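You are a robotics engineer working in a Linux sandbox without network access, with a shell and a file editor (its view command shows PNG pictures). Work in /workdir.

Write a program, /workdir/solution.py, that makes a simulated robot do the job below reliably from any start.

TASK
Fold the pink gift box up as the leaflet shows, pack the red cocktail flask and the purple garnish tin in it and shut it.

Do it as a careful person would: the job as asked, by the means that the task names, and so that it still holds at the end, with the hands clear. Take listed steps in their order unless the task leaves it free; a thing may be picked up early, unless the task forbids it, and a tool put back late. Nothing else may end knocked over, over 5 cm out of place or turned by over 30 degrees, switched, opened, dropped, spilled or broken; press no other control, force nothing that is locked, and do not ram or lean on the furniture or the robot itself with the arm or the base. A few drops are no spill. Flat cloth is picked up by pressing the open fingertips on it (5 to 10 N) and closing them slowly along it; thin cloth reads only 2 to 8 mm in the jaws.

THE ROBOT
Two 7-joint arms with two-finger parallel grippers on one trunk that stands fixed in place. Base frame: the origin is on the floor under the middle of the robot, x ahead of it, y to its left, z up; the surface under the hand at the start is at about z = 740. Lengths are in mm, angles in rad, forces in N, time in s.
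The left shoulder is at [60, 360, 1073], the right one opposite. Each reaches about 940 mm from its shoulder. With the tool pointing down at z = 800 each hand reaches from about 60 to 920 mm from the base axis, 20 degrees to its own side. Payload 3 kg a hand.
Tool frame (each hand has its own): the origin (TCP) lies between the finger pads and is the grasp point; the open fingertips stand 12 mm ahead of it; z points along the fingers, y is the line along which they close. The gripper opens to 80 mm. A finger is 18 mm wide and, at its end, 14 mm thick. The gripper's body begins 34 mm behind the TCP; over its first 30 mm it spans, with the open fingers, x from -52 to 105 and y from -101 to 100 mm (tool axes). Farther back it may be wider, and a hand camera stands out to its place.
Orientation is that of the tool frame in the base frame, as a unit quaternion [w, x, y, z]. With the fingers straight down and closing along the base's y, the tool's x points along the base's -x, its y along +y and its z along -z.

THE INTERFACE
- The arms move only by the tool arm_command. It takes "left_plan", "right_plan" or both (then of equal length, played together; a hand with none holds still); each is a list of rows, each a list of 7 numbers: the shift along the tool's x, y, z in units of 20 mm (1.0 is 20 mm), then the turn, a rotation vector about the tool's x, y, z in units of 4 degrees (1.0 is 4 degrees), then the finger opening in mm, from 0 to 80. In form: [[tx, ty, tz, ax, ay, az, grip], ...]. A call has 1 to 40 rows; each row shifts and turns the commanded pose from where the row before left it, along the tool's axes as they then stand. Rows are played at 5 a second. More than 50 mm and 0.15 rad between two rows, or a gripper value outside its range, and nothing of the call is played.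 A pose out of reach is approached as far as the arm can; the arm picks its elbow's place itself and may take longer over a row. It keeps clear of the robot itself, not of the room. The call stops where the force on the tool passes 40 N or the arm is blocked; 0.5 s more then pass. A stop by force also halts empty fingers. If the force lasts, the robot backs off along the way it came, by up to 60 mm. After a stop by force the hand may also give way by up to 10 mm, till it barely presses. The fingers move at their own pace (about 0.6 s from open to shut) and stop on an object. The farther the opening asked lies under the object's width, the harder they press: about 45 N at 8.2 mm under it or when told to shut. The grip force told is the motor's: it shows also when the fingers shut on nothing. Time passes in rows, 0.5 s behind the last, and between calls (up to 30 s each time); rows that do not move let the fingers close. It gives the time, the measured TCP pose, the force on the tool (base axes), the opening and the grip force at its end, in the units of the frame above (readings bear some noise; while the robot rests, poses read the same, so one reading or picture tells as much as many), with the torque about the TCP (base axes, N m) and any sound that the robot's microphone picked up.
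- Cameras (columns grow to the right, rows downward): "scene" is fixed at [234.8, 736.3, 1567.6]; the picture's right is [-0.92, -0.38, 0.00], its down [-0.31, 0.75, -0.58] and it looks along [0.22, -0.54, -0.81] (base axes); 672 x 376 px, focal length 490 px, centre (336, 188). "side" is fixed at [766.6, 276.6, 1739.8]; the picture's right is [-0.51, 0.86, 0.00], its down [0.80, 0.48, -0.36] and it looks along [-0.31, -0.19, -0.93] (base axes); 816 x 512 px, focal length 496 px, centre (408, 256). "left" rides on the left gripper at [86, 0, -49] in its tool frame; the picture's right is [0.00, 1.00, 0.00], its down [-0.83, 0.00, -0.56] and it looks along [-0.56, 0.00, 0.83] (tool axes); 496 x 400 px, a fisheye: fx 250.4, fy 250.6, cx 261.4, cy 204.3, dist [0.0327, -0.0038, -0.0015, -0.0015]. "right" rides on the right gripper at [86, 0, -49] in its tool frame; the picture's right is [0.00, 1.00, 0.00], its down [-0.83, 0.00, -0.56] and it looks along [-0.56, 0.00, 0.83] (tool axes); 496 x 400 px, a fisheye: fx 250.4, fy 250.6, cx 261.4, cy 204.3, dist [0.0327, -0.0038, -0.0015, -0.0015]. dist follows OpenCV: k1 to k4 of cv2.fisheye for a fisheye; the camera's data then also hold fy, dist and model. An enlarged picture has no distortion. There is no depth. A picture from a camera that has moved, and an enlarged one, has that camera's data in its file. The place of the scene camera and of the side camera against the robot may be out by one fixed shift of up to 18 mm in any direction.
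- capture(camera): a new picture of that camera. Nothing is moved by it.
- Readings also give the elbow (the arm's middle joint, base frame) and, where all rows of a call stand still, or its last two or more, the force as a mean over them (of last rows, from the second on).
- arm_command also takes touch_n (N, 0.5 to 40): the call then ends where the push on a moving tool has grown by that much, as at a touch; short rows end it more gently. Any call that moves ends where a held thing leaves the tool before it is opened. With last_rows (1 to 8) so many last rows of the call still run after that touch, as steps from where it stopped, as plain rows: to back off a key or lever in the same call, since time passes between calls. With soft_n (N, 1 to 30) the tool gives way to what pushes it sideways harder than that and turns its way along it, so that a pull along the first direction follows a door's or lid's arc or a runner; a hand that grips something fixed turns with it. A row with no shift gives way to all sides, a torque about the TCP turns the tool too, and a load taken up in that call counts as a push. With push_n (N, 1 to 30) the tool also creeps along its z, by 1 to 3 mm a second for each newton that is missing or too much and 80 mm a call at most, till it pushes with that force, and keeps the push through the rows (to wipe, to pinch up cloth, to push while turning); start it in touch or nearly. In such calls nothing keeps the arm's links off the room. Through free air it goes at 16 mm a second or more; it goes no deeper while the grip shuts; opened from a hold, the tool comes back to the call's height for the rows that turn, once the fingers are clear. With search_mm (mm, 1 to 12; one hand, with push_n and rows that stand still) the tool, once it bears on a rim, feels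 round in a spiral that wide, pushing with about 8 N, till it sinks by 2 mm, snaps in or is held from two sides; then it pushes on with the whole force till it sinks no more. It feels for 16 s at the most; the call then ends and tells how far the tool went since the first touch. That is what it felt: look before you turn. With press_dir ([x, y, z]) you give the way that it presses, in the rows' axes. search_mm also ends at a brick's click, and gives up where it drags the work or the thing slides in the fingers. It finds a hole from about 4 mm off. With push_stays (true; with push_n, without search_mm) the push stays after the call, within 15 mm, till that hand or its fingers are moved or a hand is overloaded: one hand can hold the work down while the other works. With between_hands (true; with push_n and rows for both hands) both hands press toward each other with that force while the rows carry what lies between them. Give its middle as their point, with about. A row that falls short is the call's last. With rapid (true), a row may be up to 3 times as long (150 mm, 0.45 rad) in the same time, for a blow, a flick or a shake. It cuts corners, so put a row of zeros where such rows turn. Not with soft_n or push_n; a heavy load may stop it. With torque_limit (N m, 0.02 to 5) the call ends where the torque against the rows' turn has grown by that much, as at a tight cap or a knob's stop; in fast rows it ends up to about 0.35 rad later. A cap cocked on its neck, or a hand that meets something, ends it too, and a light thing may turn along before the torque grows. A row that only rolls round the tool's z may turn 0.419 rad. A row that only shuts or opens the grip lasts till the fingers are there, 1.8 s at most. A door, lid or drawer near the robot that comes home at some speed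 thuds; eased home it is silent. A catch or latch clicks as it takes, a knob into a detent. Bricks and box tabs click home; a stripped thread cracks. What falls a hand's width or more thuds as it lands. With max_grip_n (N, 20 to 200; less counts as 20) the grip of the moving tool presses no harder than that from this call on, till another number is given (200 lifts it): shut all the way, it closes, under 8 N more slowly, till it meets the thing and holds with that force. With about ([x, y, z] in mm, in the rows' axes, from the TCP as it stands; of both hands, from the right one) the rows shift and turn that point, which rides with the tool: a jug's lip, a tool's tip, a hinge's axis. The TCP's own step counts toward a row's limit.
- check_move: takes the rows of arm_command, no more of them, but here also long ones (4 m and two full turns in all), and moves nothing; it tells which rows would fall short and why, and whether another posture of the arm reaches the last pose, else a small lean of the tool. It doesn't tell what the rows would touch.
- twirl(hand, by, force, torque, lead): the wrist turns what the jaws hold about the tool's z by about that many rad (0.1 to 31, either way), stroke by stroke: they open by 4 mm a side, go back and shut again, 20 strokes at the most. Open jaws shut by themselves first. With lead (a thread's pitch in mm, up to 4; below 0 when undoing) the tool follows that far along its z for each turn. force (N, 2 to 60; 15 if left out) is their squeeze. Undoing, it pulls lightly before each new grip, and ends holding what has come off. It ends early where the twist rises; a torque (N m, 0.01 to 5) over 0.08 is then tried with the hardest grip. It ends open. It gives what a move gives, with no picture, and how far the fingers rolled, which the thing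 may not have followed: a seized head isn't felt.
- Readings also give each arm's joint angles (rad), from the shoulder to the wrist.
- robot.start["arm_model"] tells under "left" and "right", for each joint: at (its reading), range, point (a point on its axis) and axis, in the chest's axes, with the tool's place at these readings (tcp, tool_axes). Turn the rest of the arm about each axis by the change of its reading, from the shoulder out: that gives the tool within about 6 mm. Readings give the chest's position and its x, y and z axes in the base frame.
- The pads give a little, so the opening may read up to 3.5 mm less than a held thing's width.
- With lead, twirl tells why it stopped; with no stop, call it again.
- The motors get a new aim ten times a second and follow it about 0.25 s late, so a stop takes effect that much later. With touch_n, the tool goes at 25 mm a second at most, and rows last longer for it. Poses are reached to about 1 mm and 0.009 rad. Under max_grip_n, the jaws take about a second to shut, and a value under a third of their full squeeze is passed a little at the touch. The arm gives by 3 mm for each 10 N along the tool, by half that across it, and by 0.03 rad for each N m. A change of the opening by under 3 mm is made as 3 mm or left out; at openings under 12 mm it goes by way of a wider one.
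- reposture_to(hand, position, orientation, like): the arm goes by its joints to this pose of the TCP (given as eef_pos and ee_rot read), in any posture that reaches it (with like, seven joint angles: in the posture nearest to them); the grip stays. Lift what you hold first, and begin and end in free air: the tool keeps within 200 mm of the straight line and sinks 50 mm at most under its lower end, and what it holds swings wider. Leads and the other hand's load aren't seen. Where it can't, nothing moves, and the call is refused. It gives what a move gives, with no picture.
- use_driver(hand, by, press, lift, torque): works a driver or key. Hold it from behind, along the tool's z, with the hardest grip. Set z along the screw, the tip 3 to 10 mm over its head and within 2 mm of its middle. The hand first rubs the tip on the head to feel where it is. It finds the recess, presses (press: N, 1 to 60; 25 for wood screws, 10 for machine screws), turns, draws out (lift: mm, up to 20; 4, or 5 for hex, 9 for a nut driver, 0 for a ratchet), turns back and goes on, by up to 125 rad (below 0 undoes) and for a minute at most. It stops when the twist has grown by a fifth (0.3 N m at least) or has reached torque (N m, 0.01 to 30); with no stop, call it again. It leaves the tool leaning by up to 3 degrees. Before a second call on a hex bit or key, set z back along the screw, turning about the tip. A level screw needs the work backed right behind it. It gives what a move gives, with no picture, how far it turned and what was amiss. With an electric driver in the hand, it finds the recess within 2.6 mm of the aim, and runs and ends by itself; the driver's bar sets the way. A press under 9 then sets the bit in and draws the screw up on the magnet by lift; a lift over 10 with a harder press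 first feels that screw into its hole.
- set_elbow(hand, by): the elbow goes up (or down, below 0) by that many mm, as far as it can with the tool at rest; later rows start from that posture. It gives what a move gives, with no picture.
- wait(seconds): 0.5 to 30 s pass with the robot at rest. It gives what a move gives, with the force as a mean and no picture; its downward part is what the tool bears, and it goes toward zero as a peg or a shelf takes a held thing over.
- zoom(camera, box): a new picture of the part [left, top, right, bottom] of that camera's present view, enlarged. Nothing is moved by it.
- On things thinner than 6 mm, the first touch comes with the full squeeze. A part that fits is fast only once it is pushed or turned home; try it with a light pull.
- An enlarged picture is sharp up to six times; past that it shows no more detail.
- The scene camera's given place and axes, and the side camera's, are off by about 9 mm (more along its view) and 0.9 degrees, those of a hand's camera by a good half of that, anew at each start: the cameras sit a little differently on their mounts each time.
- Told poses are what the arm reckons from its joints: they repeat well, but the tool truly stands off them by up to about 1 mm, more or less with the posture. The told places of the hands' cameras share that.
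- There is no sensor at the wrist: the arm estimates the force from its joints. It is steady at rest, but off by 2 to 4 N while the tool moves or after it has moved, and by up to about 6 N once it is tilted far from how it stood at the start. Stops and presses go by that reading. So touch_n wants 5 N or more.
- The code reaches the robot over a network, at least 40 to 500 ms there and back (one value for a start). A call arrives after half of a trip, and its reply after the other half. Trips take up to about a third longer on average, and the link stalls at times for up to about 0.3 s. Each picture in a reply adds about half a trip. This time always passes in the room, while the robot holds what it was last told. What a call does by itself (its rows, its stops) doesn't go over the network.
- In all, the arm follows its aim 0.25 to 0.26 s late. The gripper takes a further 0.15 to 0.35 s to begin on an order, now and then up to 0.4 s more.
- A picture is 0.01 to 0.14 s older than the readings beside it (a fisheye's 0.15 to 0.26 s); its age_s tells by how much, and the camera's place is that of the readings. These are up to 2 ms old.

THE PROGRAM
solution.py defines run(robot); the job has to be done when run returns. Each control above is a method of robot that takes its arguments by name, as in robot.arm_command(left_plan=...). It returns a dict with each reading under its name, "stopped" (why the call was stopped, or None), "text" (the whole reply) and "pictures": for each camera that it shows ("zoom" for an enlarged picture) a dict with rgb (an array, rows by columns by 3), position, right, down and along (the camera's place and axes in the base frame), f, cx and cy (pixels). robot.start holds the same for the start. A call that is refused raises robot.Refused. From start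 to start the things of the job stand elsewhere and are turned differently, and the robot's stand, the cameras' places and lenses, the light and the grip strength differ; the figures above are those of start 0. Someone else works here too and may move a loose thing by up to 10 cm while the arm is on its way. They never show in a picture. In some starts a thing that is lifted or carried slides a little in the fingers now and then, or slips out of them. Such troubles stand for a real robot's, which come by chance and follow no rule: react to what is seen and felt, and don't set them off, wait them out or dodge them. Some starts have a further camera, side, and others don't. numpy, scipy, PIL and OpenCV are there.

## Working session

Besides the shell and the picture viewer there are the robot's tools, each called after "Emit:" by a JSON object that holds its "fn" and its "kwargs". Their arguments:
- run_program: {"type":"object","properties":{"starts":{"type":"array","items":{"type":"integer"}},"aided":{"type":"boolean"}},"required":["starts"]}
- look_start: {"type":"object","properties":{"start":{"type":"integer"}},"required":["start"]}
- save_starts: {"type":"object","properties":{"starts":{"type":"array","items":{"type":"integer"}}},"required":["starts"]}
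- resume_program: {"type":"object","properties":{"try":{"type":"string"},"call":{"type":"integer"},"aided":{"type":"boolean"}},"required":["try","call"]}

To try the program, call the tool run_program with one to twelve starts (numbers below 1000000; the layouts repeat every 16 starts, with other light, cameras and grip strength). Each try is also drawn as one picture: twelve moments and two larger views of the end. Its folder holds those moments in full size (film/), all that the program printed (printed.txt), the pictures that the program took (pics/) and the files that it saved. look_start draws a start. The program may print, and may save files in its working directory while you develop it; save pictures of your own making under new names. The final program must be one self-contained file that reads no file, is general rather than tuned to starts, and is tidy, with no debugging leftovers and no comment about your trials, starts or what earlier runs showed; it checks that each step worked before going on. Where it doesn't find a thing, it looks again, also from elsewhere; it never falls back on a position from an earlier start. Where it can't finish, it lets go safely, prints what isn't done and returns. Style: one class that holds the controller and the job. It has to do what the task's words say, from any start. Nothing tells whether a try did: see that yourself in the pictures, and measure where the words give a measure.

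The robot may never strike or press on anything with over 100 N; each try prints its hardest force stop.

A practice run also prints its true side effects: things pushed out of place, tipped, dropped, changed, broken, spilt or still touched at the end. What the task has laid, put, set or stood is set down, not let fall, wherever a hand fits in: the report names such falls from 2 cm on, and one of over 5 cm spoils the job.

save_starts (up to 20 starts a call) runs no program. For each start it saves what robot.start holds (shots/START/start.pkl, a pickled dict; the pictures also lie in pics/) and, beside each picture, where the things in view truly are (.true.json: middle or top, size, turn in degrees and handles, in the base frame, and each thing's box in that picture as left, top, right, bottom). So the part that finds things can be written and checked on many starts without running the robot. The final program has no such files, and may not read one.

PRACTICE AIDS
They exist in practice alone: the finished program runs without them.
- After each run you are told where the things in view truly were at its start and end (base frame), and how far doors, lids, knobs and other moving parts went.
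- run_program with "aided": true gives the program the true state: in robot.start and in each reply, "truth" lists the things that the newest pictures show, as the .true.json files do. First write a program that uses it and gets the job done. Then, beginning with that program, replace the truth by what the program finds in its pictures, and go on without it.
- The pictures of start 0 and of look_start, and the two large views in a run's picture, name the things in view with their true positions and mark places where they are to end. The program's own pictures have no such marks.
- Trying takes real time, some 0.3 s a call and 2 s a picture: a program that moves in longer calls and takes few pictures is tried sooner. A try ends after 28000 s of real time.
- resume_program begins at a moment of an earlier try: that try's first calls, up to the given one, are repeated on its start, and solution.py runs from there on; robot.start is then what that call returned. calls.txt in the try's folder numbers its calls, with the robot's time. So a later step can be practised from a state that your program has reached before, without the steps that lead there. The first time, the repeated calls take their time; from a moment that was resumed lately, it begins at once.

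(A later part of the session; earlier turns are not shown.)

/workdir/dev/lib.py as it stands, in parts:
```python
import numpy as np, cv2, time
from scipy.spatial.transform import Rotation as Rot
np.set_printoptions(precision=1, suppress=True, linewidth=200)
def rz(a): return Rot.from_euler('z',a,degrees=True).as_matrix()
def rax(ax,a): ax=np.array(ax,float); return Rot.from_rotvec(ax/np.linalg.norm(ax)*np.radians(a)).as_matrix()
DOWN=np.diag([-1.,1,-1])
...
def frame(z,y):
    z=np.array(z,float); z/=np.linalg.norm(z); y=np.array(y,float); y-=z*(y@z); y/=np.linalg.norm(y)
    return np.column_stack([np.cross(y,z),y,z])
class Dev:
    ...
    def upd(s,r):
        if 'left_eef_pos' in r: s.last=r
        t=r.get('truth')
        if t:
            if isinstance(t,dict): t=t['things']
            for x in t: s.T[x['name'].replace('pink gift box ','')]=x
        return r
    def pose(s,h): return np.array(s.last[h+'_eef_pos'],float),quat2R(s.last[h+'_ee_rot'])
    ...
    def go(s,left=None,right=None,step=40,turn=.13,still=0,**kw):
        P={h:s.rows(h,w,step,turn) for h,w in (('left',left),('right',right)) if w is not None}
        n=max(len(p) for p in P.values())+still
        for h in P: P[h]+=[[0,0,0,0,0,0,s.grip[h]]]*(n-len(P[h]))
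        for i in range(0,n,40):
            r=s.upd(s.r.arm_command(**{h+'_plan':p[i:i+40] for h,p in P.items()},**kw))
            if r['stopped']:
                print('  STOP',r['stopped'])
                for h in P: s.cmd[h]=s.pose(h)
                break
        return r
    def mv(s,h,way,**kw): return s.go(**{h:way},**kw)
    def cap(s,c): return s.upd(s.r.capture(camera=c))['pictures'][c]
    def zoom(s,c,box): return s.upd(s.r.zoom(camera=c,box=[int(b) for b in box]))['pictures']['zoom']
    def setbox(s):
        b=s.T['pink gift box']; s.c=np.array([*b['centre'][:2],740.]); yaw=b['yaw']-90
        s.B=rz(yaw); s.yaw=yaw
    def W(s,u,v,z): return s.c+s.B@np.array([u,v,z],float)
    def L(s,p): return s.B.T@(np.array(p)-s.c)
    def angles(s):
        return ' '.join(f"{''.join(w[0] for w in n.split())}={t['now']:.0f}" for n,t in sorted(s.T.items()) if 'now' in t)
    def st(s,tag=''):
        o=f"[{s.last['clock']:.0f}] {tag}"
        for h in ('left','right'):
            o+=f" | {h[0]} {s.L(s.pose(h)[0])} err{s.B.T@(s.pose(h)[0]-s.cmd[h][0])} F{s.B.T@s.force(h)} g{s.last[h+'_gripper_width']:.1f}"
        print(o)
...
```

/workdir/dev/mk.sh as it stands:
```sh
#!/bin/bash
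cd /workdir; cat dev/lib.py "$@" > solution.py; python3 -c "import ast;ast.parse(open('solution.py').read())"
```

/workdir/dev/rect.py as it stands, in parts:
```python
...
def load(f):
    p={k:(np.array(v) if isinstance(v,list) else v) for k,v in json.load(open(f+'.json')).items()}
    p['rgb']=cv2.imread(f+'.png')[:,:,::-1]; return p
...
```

Emit:
{"fn": "run_program", "kwargs": {"starts": [5], "aided": true}}

```text
start 5: the program ran to its end; ended at 37 s after 15 calls; force stops 0; side effects: gift box back is still touched; picture: runs/004_start5/film.png
truly, at the start (base frame, mm): pink gift box middle [588.0, 75.0, 741.0], turned 172.0 degrees; red cocktail flask middle [637.0, -339.0, 749.0], turned 161.0 degrees; pink gift box inside top [588.0, 73.0, 743.0], turned 172.0 degrees; purple garnish tin middle [532.0, -333.0, 748.0], turned -108.0 degrees; pink gift box lid flap middle [543.0, -231.0, 741.0], turned to 0.0 degrees (shut 90.0, open 0.0); pink gift box right lid wing middle [466.0, -124.0, 741.0], turned to 0.0 degrees (shut 90.0, open 0.0); pink gift box lid middle [558.0, -134.0, 741.0], turned to 0.0 degrees (shut 90.0, open 0.0); pink gift box left lid wing middle [649.0, -151.0, 741.0], turned to 0.0 degrees (shut 90.0, open 0.0); pink gift box front wall middle [604.0, 182.0, 741.0], turned to -0.0 degrees (shut 90.0, open 0.0); pink gift box wall top middle [608.0, 212.0, 741.0], turned to -0.0 degrees (shut 90.0, open 0.0); pink gift box inner wall middle [613.0, 241.0, 741.0], turned to -0.0 degrees (shut 90.0, open 0.0); pink gift box left front ear middle [706.0, 167.0, 741.0], turned to -0.0 degrees (shut 90.0, open 0.0); pink gift box left side middle [690.0, 60.0, 741.0], turned to -0.0 degrees (shut 90.0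, open 0.0); pink gift box right front ear middle [502.0, 196.0, 741.0], turned to -0.0 degrees (shut 90.0, open 0.0); pink gift box right side middle [486.0, 90.0, 741.0], turned to -0.0 degrees (shut 90.0, open 0.0); pink gift box right back ear middle [471.0, -16.0, 741.0], turned to 0.0 degrees (shut 90.0, open 0.0)
truly, at the end (base frame, mm): pink gift box middle [588.0, 77.0, 741.0], turned 172.0 degrees; red cocktail flask middle [637.0, -339.0, 749.0], turned 161.0 degrees; pink gift box inside top [587.0, 75.0, 743.0], turned 172.0 degrees; purple garnish tin middle [532.0, -333.0, 748.0], turned -108.0 degrees; pink gift box back wall middle [573.0, -31.0, 741.0], turned to 0.0 degrees (shut 90.0, open 0.0); pink gift box left side middle [690.0, 63.0, 742.0], turned to 0.6 degrees (shut 90.0, open 0.0); pink gift box left front ear middle [704.0, 169.0, 742.0], turned to -0.0 degrees (shut 90.0, open 0.0); pink gift box left back ear middle [675.0, -44.0, 742.0], turned to 0.6 degrees (shut 90.0, open 0.0); pink gift box right back ear middle [471.0, -16.0, 742.0], turned to 0.6 degrees (shut 90.0, open 0.0); pink gift box lid middle [559.0, -133.0, 742.0], turned to 0.0 degrees (shut 90.0, open 0.0); pink gift box left lid wing middle [650.0, -149.0, 742.0], turned to 0.0 degrees (shut 90.0, open 0.0); pink gift box right lid wing middle [467.0, -123.0, 742.0], turned to 0.0 degrees (shut 90.0, open 0.0); pink gift box right side middle [485.0, 91.0, 742.0], turned to 0.0 degrees (shut 90.0, open 0.0); pink gift box front wall middle [602.0, 184.0, 742.0], turned to -0.0 degrees (shut 90.0, open 0.0); pink gift box wall top middle [606.0, 214.0, 742.0], turned to 0.0 degrees (shut 90.0, open 0.0); pink gift box inner wall middle [610.0, 243.0, 742.0],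 turned to 0.0 degrees (shut 90.0, open 0.0)
truly, parts that move: pink gift box lid flap turns from 90 (shut) to 0 (open) degrees: 0 at the start, 0 to 0 on the way, 0 at the end; pink gift box right lid wing turns from 90 (shut) to 0 (open) degrees: 0 at the start, 0 to 0 on the way, 0 at the end; pink gift box lid turns from 90 (shut) to 0 (open) degrees: 0 at the start, 0 to 0 on the way, 0 at the end; pink gift box left lid wing turns from 90 (shut) to 0 (open) degrees: 0 at the start, 0 to 0 on the way, 0 at the end; pink gift box front wall turns from 90 (shut) to 0 (open) degrees: -0 at the start, -0 to -0 on the way, -0 at the end; pink gift box wall top turns from 90 (shut) to 0 (open) degrees: -0 at the start, -0 to -0 on the way, 0 at the end; pink gift box inner wall turns from 90 (shut) to 0 (open) degrees: -0 at the start, -0 to -0 on the way, 0 at the end; pink gift box left front ear turns from 90 (shut) to 0 (open) degrees: -0 at the start, -0 to -0 on the way, -0 at the end
2.2   17.8] err[ 0.1 -0.2 -0.2] F[-2.6  1.3 -0.1] g0.0 | r [-104.6   -0.5   20.7] err[ 0.4 -0.5  0.7] F[1.6 0.7 1.8] g79.9
  STOP stopped in row 5 (right hand): the force on the tool changed by as much as was asked; the commanded pose now lies on the row's line, as far along as the tool got
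[5] touch | l [  50.1 -142.2   17.7] err[ 0.1 -0.2 -0.3] F[-2.7  1.6  0. ] g0.0 | r [-105.1   -0.1   15.4] err[0. 0. 0.] F[0.2 0.5 1.8] g79.9
[7] hold | l [  50.1 -142.1   17.8] err[ 0.1 -0.1 -0.2] F[-2.6  1.7  0. ] g0.0 | r [-105.    -0.5   15.2] err[ 0.2 -0.4 -0.2] F[-2.9  1.9 10.8] g79.5
r_force: 0.2
right_joint angles: [0.365, 0.721, 0.199, 1.932, -0.267, 0.515, -0.682]
right_elbow: [305.9, -249.0, 1256.8]
right joints allow a turn about the tool's z of: [3.491, -3.491]
chest position: [-0.2, 0.1, 1072.9]
chest axes: [[1.0, 0.0, 0.0002], [0.0, 1.0, 0.0001], [-0.0002, -0.0001, 1.0]]
[9] table | l [  49.8 -141.5   12.9] err[-0.2  0.5  1.4] F[-1.8  2.2  3.8] g0.0 | r [-104.7   -0.6   15.2] err[ 0.4 -0.5 -0.2] F[-3.5  2.  12.7] g79.5
[11] edge | l [  50.5 -138.3   12.8] err[ 0.5 -1.8  0.8] F[-0.2 -3.6  1.1] g0.0 | r [-104.3   -0.5   15.3] err[ 0.8 -0.4 -0.1] F[-3.4  2.9 12.8] g79.9
bw=0 fw=-0 iw=-0 lbe=0 lfe=-0 llw=0 ls=0 l=0 lf=0 rbe=0 rfe=-0 rlw=0 rs=0 wt=-0
[14] arc 10 | l [  49.7 -135.7   21.7] err[-0.3  0.   0.5] F[-1.5  1.   0.1] g0.0 | r [-103.9   -0.5   15.3] err[ 1.2 -0.3 -0.1] F[-1.9  2.3 12.3] g79.9
bw=0 fw=-0 iw=-0 lbe=1 lfe=-0 llw=0 ls=1 l=0 lf=0 rbe=1 rfe=-0 rlw=0 rs=0 wt=-0 [587.0, 77.0, 741.0]
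[16] arc 25 | l [  49.8 -132.6   34.3] err[-0.2 -0.5  0.3] F[-3.3  1.1  0.4] g0.0 | r [-103.8   -0.5   15.3] err[ 1.3 -0.3 -0.1] F[-1.8  2.2 12.3] g79.9
bw=0 fw=-0 iw=-0 lbe=1 lfe=-0 llw=0 ls=1 l=0 lf=0 rbe=1 rfe=-0 rlw=0 rs=0 wt=-0 [587.0, 77.0, 741.0]
[18] arc 45 | l [  49.9 -122.5   48.8] err[-0.1 -0.3  0.1] F[-2.3  0.  -1.1] g0.0 | r [-103.8   -0.5   15.3] err[ 1.3 -0.3 -0.1] F[-1.6  2.1 12.2] g79.9
bw=0 fw=-0 iw=-0 lbe=1 lfe=-0 llw=0 ls=1 l=0 lf=0 rbe=1 rfe=-0 rlw=0 rs=0 wt=-0 [587.0, 77.0, 741.0]
bw=0 fw=-0 iw=-0 lbe=1 lfe=-0 llw=0 ls=1 l=0 lf=0 rbe=1 rfe=-0 rlw=0 rs=0 wt=-0
bw=0 fw=-0 iw=0 lbe=1 lfe=-0 llw=0 ls=1 l=0 lf=0 rbe=1 rfe=-0 rlw=0 rs=0 wt=-0
bw=0 fw=-0 iw=0 lbe=1 lfe=-0 llw=0 ls=1 l=0 lf=0 rbe=1 rfe=-0 rlw=0 rs=0 wt=0
bw=0 fw=-0 iw=0 lbe=1 lfe=-0 llw=0 ls=1 l=0 lf=0 rbe=1 rfe=-0 rlw=0 rs=0 wt=0
bw=0 fw=-0 iw=0 lbe=1 lfe=-0 llw=0 ls=1 l=0 lf=0 rbe=1 rfe=-0 rlw=0 rs=0 wt=0
bw=0 fw=-0 iw=0 lbe=1 lfe=-0 llw=0 ls=1 l=0 lf=0 rbe=1 rfe=-0 rlw=0 rs=0 wt=0
```

```bash
cd /workdir; cat > dev/e2.py <<'E'
def run(robot):
    d=Dev(robot); d.setbox(); W=d.W; B=d.B
    Rh=B@frame([0,0,-1],[1,0,0])
    if (B.T@Rh[:,0])[1]<0: Rh=Rh@rz(180)
    Rw=Rh@rz(180); print(B.T@Rh[:,0],B.T@Rw[:,0])
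    Rw=B@rz(-100)@B.T@Rh
    d.go(right=[(W(-25,65,120),Rh,80),(W(-25,65,20),Rh)],left=[(W(150,-150,250),Rw,0)]); d.st('above')
    Rw=Rh@rz(180)
    d.go(left=[(W(0,-142,150),Rw,0),(W(0,-142,18),Rw)]); d.st('above')
    d.mv('right',[(W(-25,65,8),Rh)],step=2,touch_n=6)
    d.go(right=[],still=5,push_n=25,push_stays=True); d.st('hold')
    d.mv('left',[(W(0,-142,12),Rw)],step=2,still=3); d.st('table')
    d.mv('left',[(W(0,-135.5,12.5),Rw)],step=1,still=3); d.st('edge'); print(d.angles())
    for a0,a1 in ((0,2),(2,4),(4,7),(7,10),(10,25),(25,45),(45,70)):
        way=[]
        for a in np.linspace(a0,a1,4)[1:]:
            r=50.; t=np.radians(a)
            way.append((W(0,-(76.5+r*np.cos(t)+1.*np.sin(t))-8.8,12+1.5+r*np.sin(t)-1.*np.cos(t)),Rw))
        d.mv('left',way,still=2); d.st(f'arc {a1}'); print(d.T['left side']['now'],d.T['pink gift box']['centre'])
    d.cap('scene'); print(d.angles())
    p=d.L(d.pose('left')[0])
    d.mv('left',[(W(0,-150,p[2]),Rw)],step=10,still=2); print(d.angles())
    for k in range(2):
        d.upd(robot.wait(seconds=5)); print(d.angles())
E
dev/mk.sh dev/e2.py
```

```text
(no output)
```

Emit:
{"fn": "run_program", "kwargs": {"starts": [5], "aided": true}}

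```text
start 5: the program ran to its end; ended at 41 s after 17 calls; force stops 0; side effects: gift box is still touched; picture: runs/005_start5/film.png
truly, at the start (base frame, mm): pink gift box middle [588.0, 75.0, 741.0], turned 172.0 degrees; red cocktail flask middle [637.0, -339.0, 749.0], turned 161.0 degrees; pink gift box inside top [588.0, 73.0, 743.0], turned 172.0 degrees; purple garnish tin middle [532.0, -333.0, 748.0], turned -108.0 degrees; pink gift box lid flap middle [543.0, -231.0, 741.0], turned to 0.0 degrees (shut 90.0, open 0.0); pink gift box right lid wing middle [466.0, -124.0, 741.0], turned to 0.0 degrees (shut 90.0, open 0.0); pink gift box lid middle [558.0, -134.0, 741.0], turned to 0.0 degrees (shut 90.0, open 0.0); pink gift box left lid wing middle [649.0, -151.0, 741.0], turned to 0.0 degrees (shut 90.0, open 0.0); pink gift box front wall middle [604.0, 182.0, 741.0], turned to -0.0 degrees (shut 90.0, open 0.0); pink gift box wall top middle [608.0, 212.0, 741.0], turned to -0.0 degrees (shut 90.0, open 0.0); pink gift box inner wall middle [613.0, 241.0, 741.0], turned to -0.0 degrees (shut 90.0, open 0.0); pink gift box left front ear middle [706.0, 167.0, 741.0], turned to -0.0 degrees (shut 90.0, open 0.0); pink gift box left side middle [690.0, 60.0, 741.0], turned to -0.0 degrees (shut 90.0, open 0.0); pink gift box right front ear middle [502.0, 196.0, 741.0], turned to -0.0 degrees (shut 90.0, open 0.0); pink gift box right side middle [486.0, 90.0, 741.0], turned to -0.0 degrees (shut 90.0, open 0.0); pink gift box right back ear middle [471.0, -16.0, 741.0], turned to 0.0 degrees (shut 90.0, open 0.0)
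truly, at the end (base frame, mm): pink gift box middle [589.0, 76.0, 741.0], turned 172.0 degrees; red cocktail flask middle [637.0, -339.0, 749.0], turned 161.0 degrees; pink gift box inside top [589.0, 75.0, 743.0], turned 172.0 degrees; purple garnish tin middle [532.0, -333.0, 748.0], turned -108.0 degrees; pink gift box right side middle [487.0, 91.0, 742.0], turned to 0.2 degrees (shut 90.0, open 0.0); pink gift box right back ear middle [472.0, -15.0, 742.0], turned to 0.1 degrees (shut 90.0, open 0.0); pink gift box back wall middle [574.0, -31.0, 741.0], turned to 0.1 degrees (shut 90.0, open 0.0); pink gift box left side middle [692.0, 61.0, 742.0], turned to -0.0 degrees (shut 90.0, open 0.0); pink gift box right front ear middle [503.0, 198.0, 742.0], turned to -0.0 degrees (shut 90.0, open 0.0); pink gift box front wall middle [605.0, 183.0, 742.0], turned to -0.0 degrees (shut 90.0, open 0.0); pink gift box left front ear middle [707.0, 168.0, 742.0], turned to -0.0 degrees (shut 90.0, open 0.0); pink gift box left back ear middle [676.0, -45.0, 742.0], turned to 0.0 degrees (shut 90.0, open 0.0); pink gift box wall top middle [610.0, 213.0, 742.0], turned to -0.0 degrees (shut 90.0, open 0.0); pink gift box right lid wing middle [467.0, -123.0, 742.0], turned to 0.0 degrees (shut 90.0, open 0.0); pink gift box lid middle [559.0, -133.0, 742.0], turned to -0.1 degrees (shut 90.0, open 0.0); pink gift box inner wall middle [614.0, 242.0, 742.0], turned to -0.0 degrees (shut 90.0, open 0.0)
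truly, parts that move: pink gift box lid flap turns from 90 (shut) to 0 (open) degrees: 0 at the start, 0 to 0 on the way, 0 at the end; pink gift box right lid wing turns from 90 (shut) to 0 (open) degrees: 0 at the start, 0 to 0 on the way, 0 at the end; pink gift box lid turns from 90 (shut) to 0 (open) degrees: 0 at the start, -0.1 to 0 on the way, -0.1 at the end; pink gift box left lid wing turns from 90 (shut) to 0 (open) degrees: 0 at the start, 0 to 0 on the way, 0 at the end; pink gift box front wall turns from 90 (shut) to 0 (open) degrees: -0 at the start, -0 to -0 on the way, -0 at the end; pink gift box wall top turns from 90 (shut) to 0 (open) degrees: -0 at the start, -0 to -0 on the way, -0 at the end; pink gift box inner wall turns from 90 (shut) to 0 (open) degrees: -0 at the start, -0 to -0 on the way, -0 at the end; pink gift box left front ear turns from 90 (shut) to 0 (open) degrees: -0 at the start, -0 to -0 on the way, -0 at the end
.3  0.1 -0.6] F[-1.9  0.6  1.4] g0.0 | r [-24.7  64.7  19.5] err[ 0.3 -0.3 -0.5] F[1.4 0.6 1.6] g79.9
[9] above | l [  -0.2 -142.1   49.7] err[-0.2 -0.1 31.7] F[-2.   0.7 -0.5] g0.0 | r [-25.   64.6  19.5] err[-0.  -0.4 -0.5] F[1.7 0.  0.2] g79.9
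  STOP stopped in row 4 (right hand): the force on the tool changed by as much as was asked; the commanded pose now lies on the row's line, as far along as the tool got
[12] hold | l [  -0.5 -141.6   50.3] err[-0.5  0.4 32.3] F[-1.8  0.7 -0.6] g0.0 | r [-24.2  64.3  15.2] err[ 0.5 -0.4 -0.4] F[-4.1  3.6 21.4] g79.9
[14] table | l [  -0.2 -141.5   44.9] err[-0.2  0.5 32.9] F[-0.7  1.8  1. ] g0.0 | r [-24.2  63.9  15.1] err[ 0.4 -0.8 -0.5] F[-5.   4.3 26.1] g79.9
[16] edge | l [  -0.7 -135.4   44.9] err[-0.7  0.1 32.4] F[-2.7  1.1  0.4] g0.0 | r [-24.1  63.9  15.1] err[ 0.5 -0.8 -0.5] F[-4.6  3.8 26. ] g79.9
bw=0 fw=-0 iw=-0 lbe=0 lfe=-0 llw=0 ls=-0 l=-0 lf=0 rbe=0 rfe=-0 rlw=0 rs=0 wt=-0
[18] arc 2 | l [  -0.2 -135.2   46.9] err[-0.2  0.1 32.7] F[-2.5  1.  -0.1] g0.0 | r [-24.1  63.9  15.1] err[ 0.5 -0.8 -0.5] F[-4.3  3.6 25.8] g79.9
-0.0 [589.0, 76.0, 741.0]
[20] arc 4 | l [  -1.  -135.5   48.8] err[-1.  -0.2 32.8] F[-2.   0.5 -0.8] g0.0 | r [-24.   63.8  15.1] err[ 0.6 -0.9 -0.5] F[-4.1  3.5 25.8] g79.9
-0.0 [589.0, 76.0, 741.0]
[21] arc 7 | l [  -0.1 -134.8   51.2] err[-0.1  0.2 32.6] F[-1.9  1.6 -0. ] g0.0 | r [-24.   63.8  15.1] err[ 0.6 -0.9 -0.5] F[-3.9  3.3 25.7] g79.9
-0.0 [589.0, 76.0, 741.0]
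[23] arc 10 | l [  -0.5 -134.3   54.6] err[-0.5  0.4 33.4] F[-1.   1.8  0.2] g0.0 | r [-23.9  63.7  15.1] err[ 0.7 -1.  -0.5] F[-3.8  3.1 25.6] g79.9
-0.0 [589.0, 76.0, 741.0]
[25] arc 25 | l [  -1.  -131.1   66.5] err[-1.  -0.1 32.8] F[-0.7  0.5  1. ] g0.0 | r [-23.9  63.7  15.1] err[ 0.7 -1.  -0.5] F[-3.7  3.1 25.6] g79.9
-0.0 [589.0, 76.0, 741.0]
[26] arc 45 | l [  -0.5 -120.6   81.3] err[-0.5  0.7 33.2] F[-0.6 -0.2 -0.2] g0.0 | r [-23.8  63.6  15.1] err[ 0.9 -1.1 -0.5] F[-3.5  2.9 25.6] g79.9
-0.0 [589.0, 76.0, 741.0]
[28] arc 70 | l [  -0.7 -106.5   91.4] err[-0.7 -3.2 31.3] F[-1.8  1.5  0.1] g0.0 | r [-23.8  63.6  15.1] err[ 0.9 -1.1 -0.5] F[-3.2  2.7 25.1] g79.9
-0.0 [589.0, 76.0, 741.0]
bw=0 fw=-0 iw=-0 lbe=0 lfe=-0 llw=0 ls=-0 l=-0 lf=0 rbe=0 rfe=-0 rlw=0 rs=0 wt=-0
bw=0 fw=-0 iw=-0 lbe=0 lfe=-0 llw=0 ls=-0 l=-0 lf=0 rbe=0 rfe=-0 rlw=0 rs=0 wt=-0
bw=0 fw=-0 iw=-0 lbe=0 lfe=-0 llw=0 ls=-0 l=-0 lf=0 rbe=0 rfe=-0 rlw=0 rs=0 wt=-0
bw=0 fw=-0 iw=-0 lbe=0 lfe=-0 llw=0 ls=-0 l=-0 lf=0 rbe=0 rfe=-0 rlw=0 rs=0 wt=-0
```

View /workdir/runs/005_start5/film/06_22s.png

```text
The path /workdir/runs/005_start5/film/06_22s.png does not exist. Please provide a valid path.
```

```bash
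cd /workdir; ls runs/005_start5/film runs/005_start5/; head -3 runs/005_start5/printed.txt; python3 - <<'E'
import pickle,numpy as np
np.set_printoptions(precision=3,suppress=True)
for s in (0,5):
  d=pickle.load(open(f'shots/{s}/start.pkl','rb'))
  from scipy.spatial.transform import Rotation as Rot
  for h in ('left','right'):
    m=d['arm_model'][h]; pts=np.array(m['point']); ax=np.array(m['axis']); tcp=np.array(m['tcp']); A=np.array(m['tool_axes'])
    for i in range(6,-1,-1):
        R=Rot.from_rotvec(-ax[i]*m['at'][i]).as_matrix()
        pts[i+1:]=(pts[i+1:]-pts[i])@R.T+pts[i]; ax[i+1:]=ax[i+1:]@R.T; tcp=R@(tcp-pts[i])+pts[i]; A=A@R.T
    print(h,np.round(pts,1).tolist(),np.round(ax,2).tolist(),tcp,np.round(A,3).tolist())
E
```

```text
runs/005_start5/:
calls.txt
film
film.png
pics
printed.txt
solution.py

runs/005_start5/film:
00_0s.png
01_9s.png
02_9s.png
03_16s.png
04_23s.png
05_23s.png
06_28s.png
07_28s.png
08_36s.png
09_41s.png
10_41s.png
11_41s.png
[0. 1. 0.] [ 0. -1.  0.]
[4] above | l [ 150.3 -149.9  249.4] err[ 0.3  0.1 -0.6] F[-1.9  0.6  1.4] g0.0 | r [-24.7  64.7  19.5] err[ 0.3 -0.3 -0.5] F[1.4 0.6 1.6] g79.9
[9] above | l [  -0.2 -142.1   49.7] err[-0.2 -0.1 31.7] F[-2.   0.7 -0.5] g0.0 | r [-25.   64.6  19.5] err[-0.  -0.4 -0.5] F[1.7 0.  0.2] g79.9
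left [[60.0, 360.0, 0.0], [60.0, 360.0, 0.0], [59.9, 360.0, 316.0], [142.5, 360.0, 316.0], [60.0, 360.0, 700.0], [60.0, 360.0, 700.0], [-28.0, 360.0, 807.0]] [[0.0, 0.0, -1.0], [-0.0, 1.0, 0.0], [0.0, -0.0, -1.0], [-0.0, 1.0, 0.0], [0.0, 0.0, -1.0], [-0.0, 1.0, 0.0], [0.0, 0.0, -1.0]] [-28.015 359.946 906.966] [[1.0, 0.0, 0.0], [-0.0, 1.0, 0.0], [-0.0, -0.0, 1.0]]
right [[60.0, -360.0, 0.0], [60.0, -360.0, 0.0], [60.0, -360.0, 316.0], [142.5, -360.0, 316.0], [60.0, -360.0, 700.1], [60.0, -360.0, 700.1], [-28.1, -360.0, 807.1]] [[0.0, 0.0, 1.0], [-0.0, 1.0, 0.0], [0.0, 0.0, 1.0], [-0.0, 1.0, -0.0], [0.0, 0.0, 1.0], [-0.0, 1.0, -0.0], [0.0, 0.0, 1.0]] [ -28.02  -359.987  907.09 ] [[1.0, 0.0, -0.0], [-0.0, 1.0, -0.0], [0.0, 0.0, 1.0]]
left [[60.0, 360.0, 0.0], [60.0, 360.0, 0.0], [60.0, 360.0, 316.0], [142.4, 360.0, 316.0], [59.9, 360.0, 700.0], [59.9, 360.0, 700.0], [-28.1, 360.0, 806.9]] [[0.0, 0.0, -1.0], [0.0, 1.0, 0.0], [-0.0, 0.0, -1.0], [0.0, 1.0, -0.0], [0.0, -0.0, -1.0], [0.0, 1.0, 0.0], [0.0, -0.0, -1.0]] [-28.141 360.028 906.931] [[1.0, -0.0, 0.0], [0.0, 1.0, -0.0], [-0.0, 0.0, 1.0]]
right [[60.0, -360.0, 0.0], [60.0, -360.0, 0.0], [60.0, -360.0, 316.0], [142.5, -360.0, 316.0], [60.0, -359.9, 700.0], [60.0, -359.9, 700.0], [-28.0, -360.0, 807.0]] [[0.0, 0.0, 1.0], [-0.0, 1.0, 0.0], [-0.0, 0.0, 1.0], [-0.0, 1.0, -0.0], [-0.0, 0.0, 1.0], [0.0, 1.0, -0.0], [0.0, 0.0, 1.0]] [ -28.025 -359.954  907.001] [[1.0, 0.0, -0.0], [-0.0, 1.0, -0.0], [0.0, 0.0, 1.0]]
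```

View /workdir/runs/005_start5/film/03_16s.png

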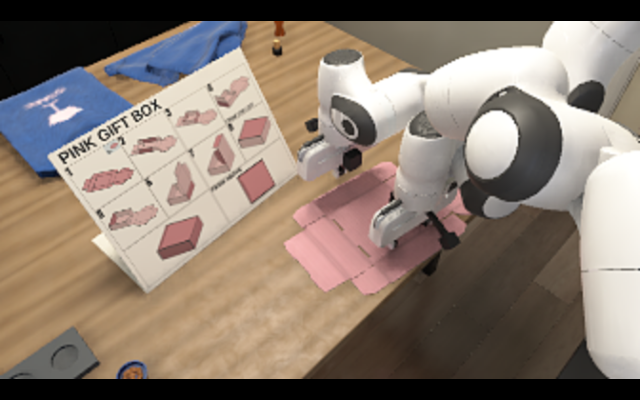

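```bash
cd /workdir; python3 - <<'E'
s=open('dev/lib.py').read()
s=s.replace("""                for h in P: s.cmd[h]=s.pose(h)
                break
        return r""","""                for h in P: s.cmd[h]=s.pose(h)
                break
        s.notes(r)
        for h in P:
            e=np.linalg.norm(s.cmd[h][0]-s.pose(h)[0]); a=Rot.from_matrix(s.cmd[h][1].T@s.pose(h)[1]).magnitude()
            if e>9 or a>.1 or 'push_n' in kw:
                if 'push_n' not in kw: print('  SHORT',h,round(e,1),round(a,2))
                s.cmd[h]=s.pose(h)
        return r
    def notes(s,r):
        for l in r['text'].split('\\n'):
            if not l.startswith(('clock','left_','right_','chest','left joints','right joints','stops so far','stopped in','hardest')): print('  NOTE',l)""")
s=s.replace("import numpy as np, cv2, time","import numpy as np, cv2, time\n_LOG=[]\ndef print(*a):\n    with open('log.txt','a') as f: f.write(' '.join(str(x) for x in a)+'\\n')")
open('dev/lib.py','w').write(s)
E
cat > dev/e3.py <<'E'
def tipose(d,P,n,tilt,yoff,cam):
    # tool pose with point (0,yoff,12) [y measured along n] at box point P; tilt>0 raises the finger on the +n side
    n=d.B@np.array([n[0],n[1],0.]); up=np.array([0,0,1.]); t=np.radians(tilt)
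    y=n*np.cos(t)+up*np.sin(t); z=-up*np.cos(t)+n*np.sin(t)
    R=frame(z,y)
    if R[:,0]@(d.B@np.array([cam[0],cam[1],0.]))<0: R=R@rz(180)
    return d.W(*P)-y*yoff-z*12,R
def run(robot):
    d=Dev(robot); d.setbox(); W=d.W; B=d.B
    n=(0,-1); cam=(-1,0) ; h='left'
    w=62
    def at(z,tilt=-2.2,v=-73): return tipose(d,(0,v,z),n,tilt,-w/2,cam)
    d.mv(h,[(*at(100),w),at(10)]); d.st('above')
    d.mv(h,[at(-3)],step=2,touch_n=6); d.st('touch')
    d.go(left=[],still=5,push_n=20); d.st('press')
    d.grip[h]=w-8
    d.go(left=[],still=4); d.st('squeeze'); print(d.last['left_finger_force'],d.T['pink gift box']['centre'])
    w=d.last['left_gripper_width']
    d.cap('left')
    for t0,t1 in ((-2.2,0),(0,5),(5,10),(10,20),(20,30)):
        p,R=d.cmd[h]; y=R[:,1]*np.sign(R[:,1]@(B@[0,-1,0]))
        piv=p+R[:,2]*12-y*(w/2+(14 if t0>=0 else 0))
        way=[]
        for t in np.linspace(0,t1-t0,4)[1:]:
            Q=rax(B@[-1,0,0],t); way.append((piv+Q@(p-piv),Q@R))
        d.mv(h,way,still=1); d.st(f'tilt {t1}'); print(d.last['left_finger_force'],d.T['left side']['now'],d.T['pink gift box']['centre'],d.last['left_moment'])
    d.cap('left'); d.cap('scene')
    d.grip[h]=80; d.go(left=[],still=3); print(d.angles())
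    p,R=d.cmd[h]; d.mv(h,[(p+[0,0,80],R),at(150)]); print(d.angles())
    d.upd(robot.wait(seconds=5)); print(d.angles())
    # two hands on the flap
    Rh=B@frame([0,0,-1],[0,1,0])
    if (B.T@Rh[:,0])[0]<0: Rh=Rh@rz(180)
    Rw=Rh@rz(180)
    d.go(left=[(W(-150,0,120),Rh,80),(W(-150,0,20),Rh)],right=[(W(-350,0,150),B@rz(-90)@DOWN@rz(5),0)]); d.st('above')
    d.mv('left',[(W(-150,0,8),Rh)],step=2,touch_n=6)
    d.go(left=[],still=5,push_n=25,push_stays=True); d.st('hold')
    d.cap('right'); d.setbox()
    d.go(right=[(W(-345,0,100),Rw,0),(W(-345,0,18),Rw)]); d.st('above')
    d.mv('right',[(W(-345,0,12),Rw)],step=2,still=3); d.st('table')
    d.mv('right',[(W(-337,0,12.5),Rw)],step=1,still=3); d.st('edge'); d.cap('right'); print(d.angles())
    for a0,a1 in ((0,4),(4,10),(10,25),(25,45),(45,70)):
        way=[]
        for a in np.linspace(a0,a1,4)[1:]:
            r=41.; t=np.radians(a)
            way.append((W(-(287.5+r*np.cos(t)+1.*np.sin(t))-8.8,0,12+1.5+r*np.sin(t)-1.*np.cos(t)),Rw))
        d.mv('right',way,still=2); d.st(f'arc {a1}'); print(d.angles(),d.T['pink gift box']['centre'])
    d.cap('scene')
    p=d.L(d.pose('right')[0])
    d.mv('right',[(W(-360,0,p[2]),Rw)],step=10,still=2); print(d.angles())
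    d.upd(robot.wait(seconds=5)); print(d.angles())
E
dev/mk.sh dev/e3.py; cat > dev/last.sh <<'E'
#!/bin/bash
d=$(ls -d /workdir/runs/* | sort -V | tail -1); echo $d; cat $d/log.txt
E
chmod +x dev/last.sh
```

```text
(no output)
```

Emit:
{"fn": "run_program", "kwargs": {"starts": [5], "aided": true}}

```text
start 5: the program ran to its end; ended at 62 s after 31 calls; force stops 0; side effects: gift box lid is still touched; picture: runs/006_start5/film.png
truly, at the start (base frame, mm): pink gift box middle [588.0, 75.0, 741.0], turned 172.0 degrees; red cocktail flask middle [637.0, -339.0, 749.0], turned 161.0 degrees; pink gift box inside top [588.0, 73.0, 743.0], turned 172.0 degrees; purple garnish tin middle [532.0, -333.0, 748.0], turned -108.0 degrees; pink gift box lid flap middle [543.0, -231.0, 741.0], turned to 0.0 degrees (shut 90.0, open 0.0); pink gift box right lid wing middle [466.0, -124.0, 741.0], turned to 0.0 degrees (shut 90.0, open 0.0); pink gift box lid middle [558.0, -134.0, 741.0], turned to 0.0 degrees (shut 90.0, open 0.0); pink gift box left lid wing middle [649.0, -151.0, 741.0], turned to 0.0 degrees (shut 90.0, open 0.0); pink gift box front wall middle [604.0, 182.0, 741.0], turned to -0.0 degrees (shut 90.0, open 0.0); pink gift box wall top middle [608.0, 212.0, 741.0], turned to -0.0 degrees (shut 90.0, open 0.0); pink gift box inner wall middle [613.0, 241.0, 741.0], turned to -0.0 degrees (shut 90.0, open 0.0); pink gift box left front ear middle [706.0, 167.0, 741.0], turned to -0.0 degrees (shut 90.0, open 0.0); pink gift box left side middle [690.0, 60.0, 741.0], turned to -0.0 degrees (shut 90.0, open 0.0); pink gift box right front ear middle [502.0, 196.0, 741.0], turned to -0.0 degrees (shut 90.0, open 0.0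); pink gift box right side middle [486.0, 90.0, 741.0], turned to -0.0 degrees (shut 90.0, open 0.0); pink gift box right back ear middle [471.0, -16.0, 741.0], turned to 0.0 degrees (shut 90.0, open 0.0)
truly, at the end (base frame, mm): pink gift box middle [581.0, 74.0, 742.0], turned 173.0 degrees; red cocktail flask middle [637.0, -339.0, 749.0], turned 161.0 degrees; pink gift box inside top [581.0, 73.0, 743.0], turned 173.0 degrees; purple garnish tin middle [532.0, -333.0, 748.0], turned -108.0 degrees; pink gift box back wall middle [567.0, -33.0, 741.0], turned to -0.1 degrees (shut 90.0, open 0.0); pink gift box lid middle [554.0, -135.0, 741.0], turned to 0.1 degrees (shut 90.0, open 0.0); pink gift box lid flap middle [541.0, -232.0, 745.0], turned to 9.9 degrees (shut 90.0, open 0.0); pink gift box left back ear middle [669.0, -46.0, 742.0], turned to 0.2 degrees (shut 90.0, open 0.0); pink gift box left lid wing middle [645.0, -150.0, 742.0], turned to 0.3 degrees (shut 90.0, open 0.0); pink gift box right back ear middle [465.0, -19.0, 742.0], turned to 0.1 degrees (shut 90.0, open 0.0); pink gift box right lid wing middle [461.0, -126.0, 742.0], turned to 0.2 degrees (shut 90.0, open 0.0); pink gift box left side middle [683.0, 61.0, 742.0], turned to 0.2 degrees (shut 90.0, open 0.0); pink gift box right side middle [479.0, 88.0, 742.0], turned to 0.0 degrees (shut 90.0, open 0.0); pink gift box front wall middle [595.0, 182.0, 742.0], turned to 0.0 degrees (shut 90.0, open 0.0); pink gift box left front ear middle [697.0, 168.0, 742.0], turned to 0.0 degrees (shut 90.0, open 0.0); pink gift box right front ear middle [493.0, 194.0, 742.0], turned to 0.0 degrees (shut 90.0, open 0.0)
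truly, parts that move: pink gift box lid flap turns from 90 (shut) to 0 (open) degrees: 0 at the start, 0 to 20.5 on the way, 9.9 at the end; pink gift box right lid wing turns from 90 (shut) to 0 (open) degrees: 0 at the start, 0 to 0.2 on the way, 0.2 at the end; pink gift box lid turns from 90 (shut) to 0 (open) degrees: 0 at the start, -0.1 to 0.1 on the way, 0.1 at the end; pink gift box left lid wing turns from 90 (shut) to 0 (open) degrees: 0 at the start, 0 to 0.3 on the way, 0.3 at the end; pink gift box front wall turns from 90 (shut) to 0 (open) degrees: -0 at the start, -0 to 0.1 on the way, 0 at the end; pink gift box wall top turns from 90 (shut) to 0 (open) degrees: -0 at the start, -0 to -0 on the way, -0 at the end; pink gift box inner wall turns from 90 (shut) to 0 (open) degrees: -0 at the start, -0 to -0 on the way, -0 at the end; pink gift box left front ear turns from 90 (shut) to 0 (open) degrees: -0 at the start, -0 to -0 on the way, 0 at the end
```

```bash
/workdir/dev/last.sh
```

```text
/workdir/runs/006_start5
[4] above | l [   0.4 -104.7   21.3] err[ 0.4 -0.2  0.5] F[-1.9  0.3  1.3] g62.2 | r [-371.9   60.6  241.8] err[-0.   0.1  0.1] F[ 1.  -0.9  0.4] g79.9
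  STOP stopped in row 6 (left hand): the force on the tool changed by as much as was asked; the commanded pose now lies on the row's line, as far along as the tool got
[6] touch | l [   0.3 -104.8   14.7] err[0. 0. 0.] F[-1.9 -0.7  2. ] g62.2 | r [-371.9   60.6  241.7] err[-0.   0.1  0. ] F[0.8 0.3 0.4] g79.9
[7] press | l [   0.3 -105.1   14.4] err[0. 0. 0.] F[ 0.6  5.7 17.6] g61.4 | r [-371.9   61.   241.7] err[-0.1  0.5  0. ] F[0.6 0.5 0.5] g79.9
[9] squeeze | l [  -0.2 -105.4   14.1] err[-0.6 -0.3 -0.3] F[ 0.1  6.4 20.1] g54.0 | r [-371.9   60.9  241.7] err[-0.1  0.4  0. ] F[0.6 0.5 0.5] g79.9
3.0 [590.0, 75.0, 741.0]
[11] tilt 0 | l [  -0.1 -105.4   15.3] err[-0.5 -0.8 -0.1] F[-1.6  1.1 17.5] g53.6 | r [-371.8   60.8  241.6] err[ 0.1  0.3 -0.1] F[ 0.4 -0.2 -0.8] g79.9
0.5 0.2 [590.0, 75.0, 741.0] [0.54, 0.62, 0.2]
[12] tilt 5 | l [   0.1 -104.3   17.9] err[-0.2 -0.9 -1.1] F[-0.8  1.2 15.1] g53.3 | r [-371.9   60.8  241.5] err[-0.   0.3 -0.2] F[ 0.2 -0.2 -0.8] g79.9
0.0 0.2 [590.0, 75.0, 741.0] [0.34, 0.48, 0.15]
[14] tilt 10 | l [   0.  -102.8   20.6] err[-0.3 -0.9 -1.8] F[-2.1 -0.4 13.7] g52.9 | r [-371.8   60.8  241.5] err[ 0.1  0.2 -0.2] F[ 0.3 -0.2 -0.8] g79.9
0.0 0.2 [590.0, 75.0, 741.0] [0.43, 0.49, 0.1]
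[15] tilt 20 | l [ -0.4 -98.5  27.3] err[-0.7 -0.5 -1.4] F[-2.3  0.5 16.5] g52.9 | r [-372.1   60.8  241.5] err[-0.2  0.3 -0.2] F[ 0.3 -0.2  0. ] g79.9
0.0 0.2 [590.0, 75.0, 741.0] [0.5, 0.54, 0.21]
[16] tilt 30 | l [ -0.3 -93.4  32.8] err[-0.6 -0.3 -1.5] F[-0.4  0.1 15.2] g52.2 | r [-371.9   60.7  241.6] err[-0.   0.2 -0.1] F[ 0.7 -0.5 -0.2] g79.9
0.2 0.2 [590.0, 75.0, 741.0] [0.51, 0.16, 0.14]
bw=0 fw=0 iw=-0 lbe=0 lfe=0 llw=0 ls=0 l=-0 lf=0 rbe=0 rfe=-0 rlw=0 rs=0 wt=-0
  SHORT left 9.6 0.01
bw=0 fw=0 iw=-0 lbe=0 lfe=0 llw=0 ls=0 l=-0 lf=0 rbe=0 rfe=-0 rlw=0 rs=0 wt=-0
bw=0 fw=0 iw=-0 lbe=0 lfe=0 llw=0 ls=0 l=-0 lf=0 rbe=0 rfe=-0 rlw=0 rs=0 wt=-0
[33] above | l [-150.9   -0.5   20.9] err[-0.9 -0.5  0.9] F[0.1 0.4 0.2] g79.9 | r [-350.4    0.3  149.7] err[-0.4  0.3 -0.3] F[0.5 0.4 0.2] g0.0
  STOP stopped in row 5 (left hand): the force on the tool changed by as much as was asked; the commanded pose now lies on the row's line, as far along as the tool got
[36] hold | l [-150.7   -1.4   15.4] err[0. 0. 0.] F[ 3.   7.7 20.2] g79.5 | r [-350.3    0.7  149.9] err[-0.3  0.7 -0.1] F[ 1.4  0.6 -0.1] g0.0
[41] above | l [-148.9   -5.7   15.4] err[-0.1 -0.1  0. ] F[ 2.5  6.8 23.5] g79.5 | r [-345.7   -0.1   18.6] err[-0.7 -0.1  0.6] F[ 0.6 -1.6  0.3] g0.0
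[42] table | l [-148.9   -5.7   15.4] err[-0.1 -0.1  0. ] F[ 2.6  7.  24. ] g79.5 | r [-345.5   -0.1   12.3] err[-0.5 -0.1  0.3] F[0.4 1.2 2.4] g0.0
[46] edge | l [-148.9   -5.8   15.4] err[-0.1 -0.2  0. ] F[ 2.8  6.9 24. ] g79.5 | r [-340.8   -0.3   13.5] err[-3.8 -0.3  1. ] F[-8.6  0.2 -0.2] g0.0
bw=-0 fw=0 iw=-0 lbe=0 lfe=0 llw=0 ls=0 l=0 lf=0 rbe=0 rfe=0 rlw=0 rs=0 wt=-0
[47] arc 4 | l [-148.9   -5.8   15.4] err[-0.1 -0.2  0. ] F[ 2.8  6.9 24. ] g79.5 | r [-341.1   -0.4   16.3] err[-3.8 -0.4  0.9] F[-6.2 -1.2 -2.6] g0.0
bw=-0 fw=0 iw=-0 lbe=0 lfe=0 llw=0 ls=0 l=0 lf=4 rbe=0 rfe=0 rlw=0 rs=0 wt=-0 [581.0, 74.0, 742.0]
[49] arc 10 | l [-148.9   -5.8   15.4] err[-0.1 -0.2  0. ] F[ 2.9  6.8 24. ] g79.5 | r [-340.5   -0.5   19.9] err[-3.6 -0.5  0.3] F[-7.4  0.4 -1.9] g0.0
bw=-0 fw=0 iw=-0 lbe=0 lfe=0 llw=0 ls=0 l=0 lf=8 rbe=0 rfe=0 rlw=0 rs=0 wt=-0 [581.0, 74.0, 742.0]
[51] arc 25 | l [-148.9   -5.9   15.4] err[-0.1 -0.3  0. ] F[ 2.9  6.6 23.8] g79.5 | r [-338.    -0.3   30.4] err[-4.1 -0.3  0.5] F[-7.2  0.9 -0.9] g0.0
bw=-0 fw=0 iw=-0 lbe=0 lfe=0 llw=0 ls=0 l=0 lf=20 rbe=0 rfe=0 rlw=0 rs=0 wt=-0 [581.0, 74.0, 742.0]
[52] arc 45 | l [-148.9   -5.9   15.4] err[-0.1 -0.3  0. ] F[ 2.6  6.6 23.8] g79.5 | r [-326.9   -0.1   42.7] err[-0.9 -0.1  0.9] F[ 0.5  0.3 -0.1] g0.0
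bw=-0 fw=0 iw=-0 lbe=0 lfe=0 llw=0 ls=0 l=0 lf=10 rbe=0 rfe=0 rlw=0 rs=0 wt=-0 [581.0, 74.0, 742.0]
[54] arc 70 | l [-148.9   -5.9   15.4] err[-0.1 -0.3  0. ] F[ 2.6  6.4 23.8] g79.5 | r [-311.9    0.2   53.1] err[-0.7  0.2  1.4] F[-0.2  0.2  0.2] g0.0
bw=-0 fw=0 iw=-0 lbe=0 lfe=0 llw=0 ls=0 l=0 lf=10 rbe=0 rfe=0 rlw=0 rs=0 wt=-0 [581.0, 74.0, 742.0]
bw=-0 fw=0 iw=-0 lbe=0 lfe=0 llw=0 ls=0 l=0 lf=10 rbe=0 rfe=0 rlw=0 rs=0 wt=-0
bw=-0 fw=0 iw=-0 lbe=0 lfe=0 llw=0 ls=0 l=0 lf=10 rbe=0 rfe=0 rlw=0 rs=0 wt=-0
```

```bash
cd /workdir; cat >> dev/lib.py <<'E'
UP=np.array([0,0,1.])
def tipose(d,P,n,tilt,yoff,cam,zoff=12):
    # tool pose with its point (0,yoff,zoff) [y measured along n] at box point P; tilt>0 raises the finger on the +n side
    n=d.B@np.array([n[0],n[1],0.]); t=np.radians(tilt)
    y=n*np.cos(t)+UP*np.sin(t); z=-UP*np.cos(t)+n*np.sin(t)
    R=frame(z,y)
    if R[:,0]@(d.B@np.array([cam[0],cam[1],0.]))<0: R=R@rz(180)
    return d.W(*P)-y*yoff-z*zoff,R
def sync(d,h): d.cmd[h]=d.pose(h)
def boxs(d): b=d.T['pink gift box']; return f"box {b['centre']} {b['yaw']} {b['tilt']}"
E
cat > dev/e4.py <<'E'
def prise(d,h,name,H,n,L,cam,a=4,sq=6,depth=4.5,top=32,dbg=False):
    H=np.array([*H,0.]); N=np.array([*n,0.]); w=L+a+8
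    def at(z): return tipose(d,H-N*a+UP*z,n,-2.2,-w/2,cam)
    d.mv(h,[(*at(100),w),at(12)],still=1); e=d.pose(h)[0]-d.cmd[h][0]; sync(d,h)
    d.mv(h,[at(3-depth)],step=4,still=1); d.st('press')
    w2=L+a-sq
    d.grip[h]=w2
    d.go(**{h:[]},still=3); d.st('squeeze'); print(d.last[h+'_finger_force'],boxs(d))
    w=d.last[h+'_gripper_width']
    p,R=d.cmd[h]; nn=d.B@N; y=R[:,1]*np.sign(R[:,1]@nn); ax=np.cross(nn,UP)
    piv=p+R[:,2]*12-y*(w/2+13)
    ts=[0,8,18,top+2.2] if dbg else [0,top+2.2]
    for t0,t1 in zip(ts,ts[1:]):
        way=[]
        for t in np.linspace(t0,t1,int((t1-t0)/4)+2)[1:]:
            Q=rax(ax,t); way.append((piv+Q@(p-piv),Q@R,w2 if t<16 else w2-3.2))
        d.mv(h,way); d.st(f'tilt {t1}'); print(d.last[h+'_finger_force'],d.T[name]['now'],boxs(d))
    d.cap(h)
    p,R=d.cmd[h]; d.mv(h,[(p+UP*5,R),(p+UP*5,R,w+10),(p+UP*5,R),(p+UP*80,R),at(120)]); d.cap(h); print('after',d.angles(),boxs(d)); sync(d,h)
def turn(d,h,name,H,n,L,cam,a0,tops,dwell=0):
    H=np.array([*H,1.5])
    def at(a,r): return tipose(d,H,n,a-90,0,cam,zoff=r)
    r=L-8
    t=np.radians(d.T[name]['now']); 
    d.mv(h,[(*at(a0,r+70),50),at(a0,r)],still=1); d.st('fork'); print(d.T[name]['now'],boxs(d))
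    for top in tops:
        d.grip[h]=0; d.go(**{h:[]},still=3,max_grip_n=20); d.st('pinch'); print(d.last[h+'_finger_force'],d.T[name]['now'],boxs(d))
        d.mv(h,[at(a,r) for a in np.linspace(a0,top,int(abs(top-a0)/6)+2)[1:]],still=1); d.st('turned'); print(d.T[name]['now'],boxs(d))
        if dwell: d.upd(d.r.wait(seconds=dwell))
        d.grip[h]=50; d.go(**{h:[]},still=3); print('released',d.T[name]['now'],boxs(d)); a0=top
    d.upd(d.r.wait(seconds=8)); print('later',d.T[name]['now'])
    d.mv(h,[at(a0,r+40),at(90,r+90)]); d.cap(h); print('after',d.angles(),boxs(d)); sync(d,h)
def run(robot):
    d=Dev(robot); d.setbox()
    prise(d,'left','left side',(0,-76.5),(0,-1),53,(-1,0),dbg=True); d.setbox()
    if d.T['left side']['now']>15: turn(d,'left','left side',(0,-76.5),(0,-1),53,(-1,0),58,[70,90,110]); d.setbox()
    d.mv('left',[([450,400,1000],DOWN)])
    prise(d,'right','lid flap',(-287.5,0),(-1,0),44,(0,1)); d.setbox()
    if d.T['lid flap']['now']>15: turn(d,'right','lid flap',(-287.5,0),(-1,0),44,(0,1),60,[90],dwell=10); d.setbox()
E
dev/mk.sh dev/e4.py
```

```text
(no output)
```

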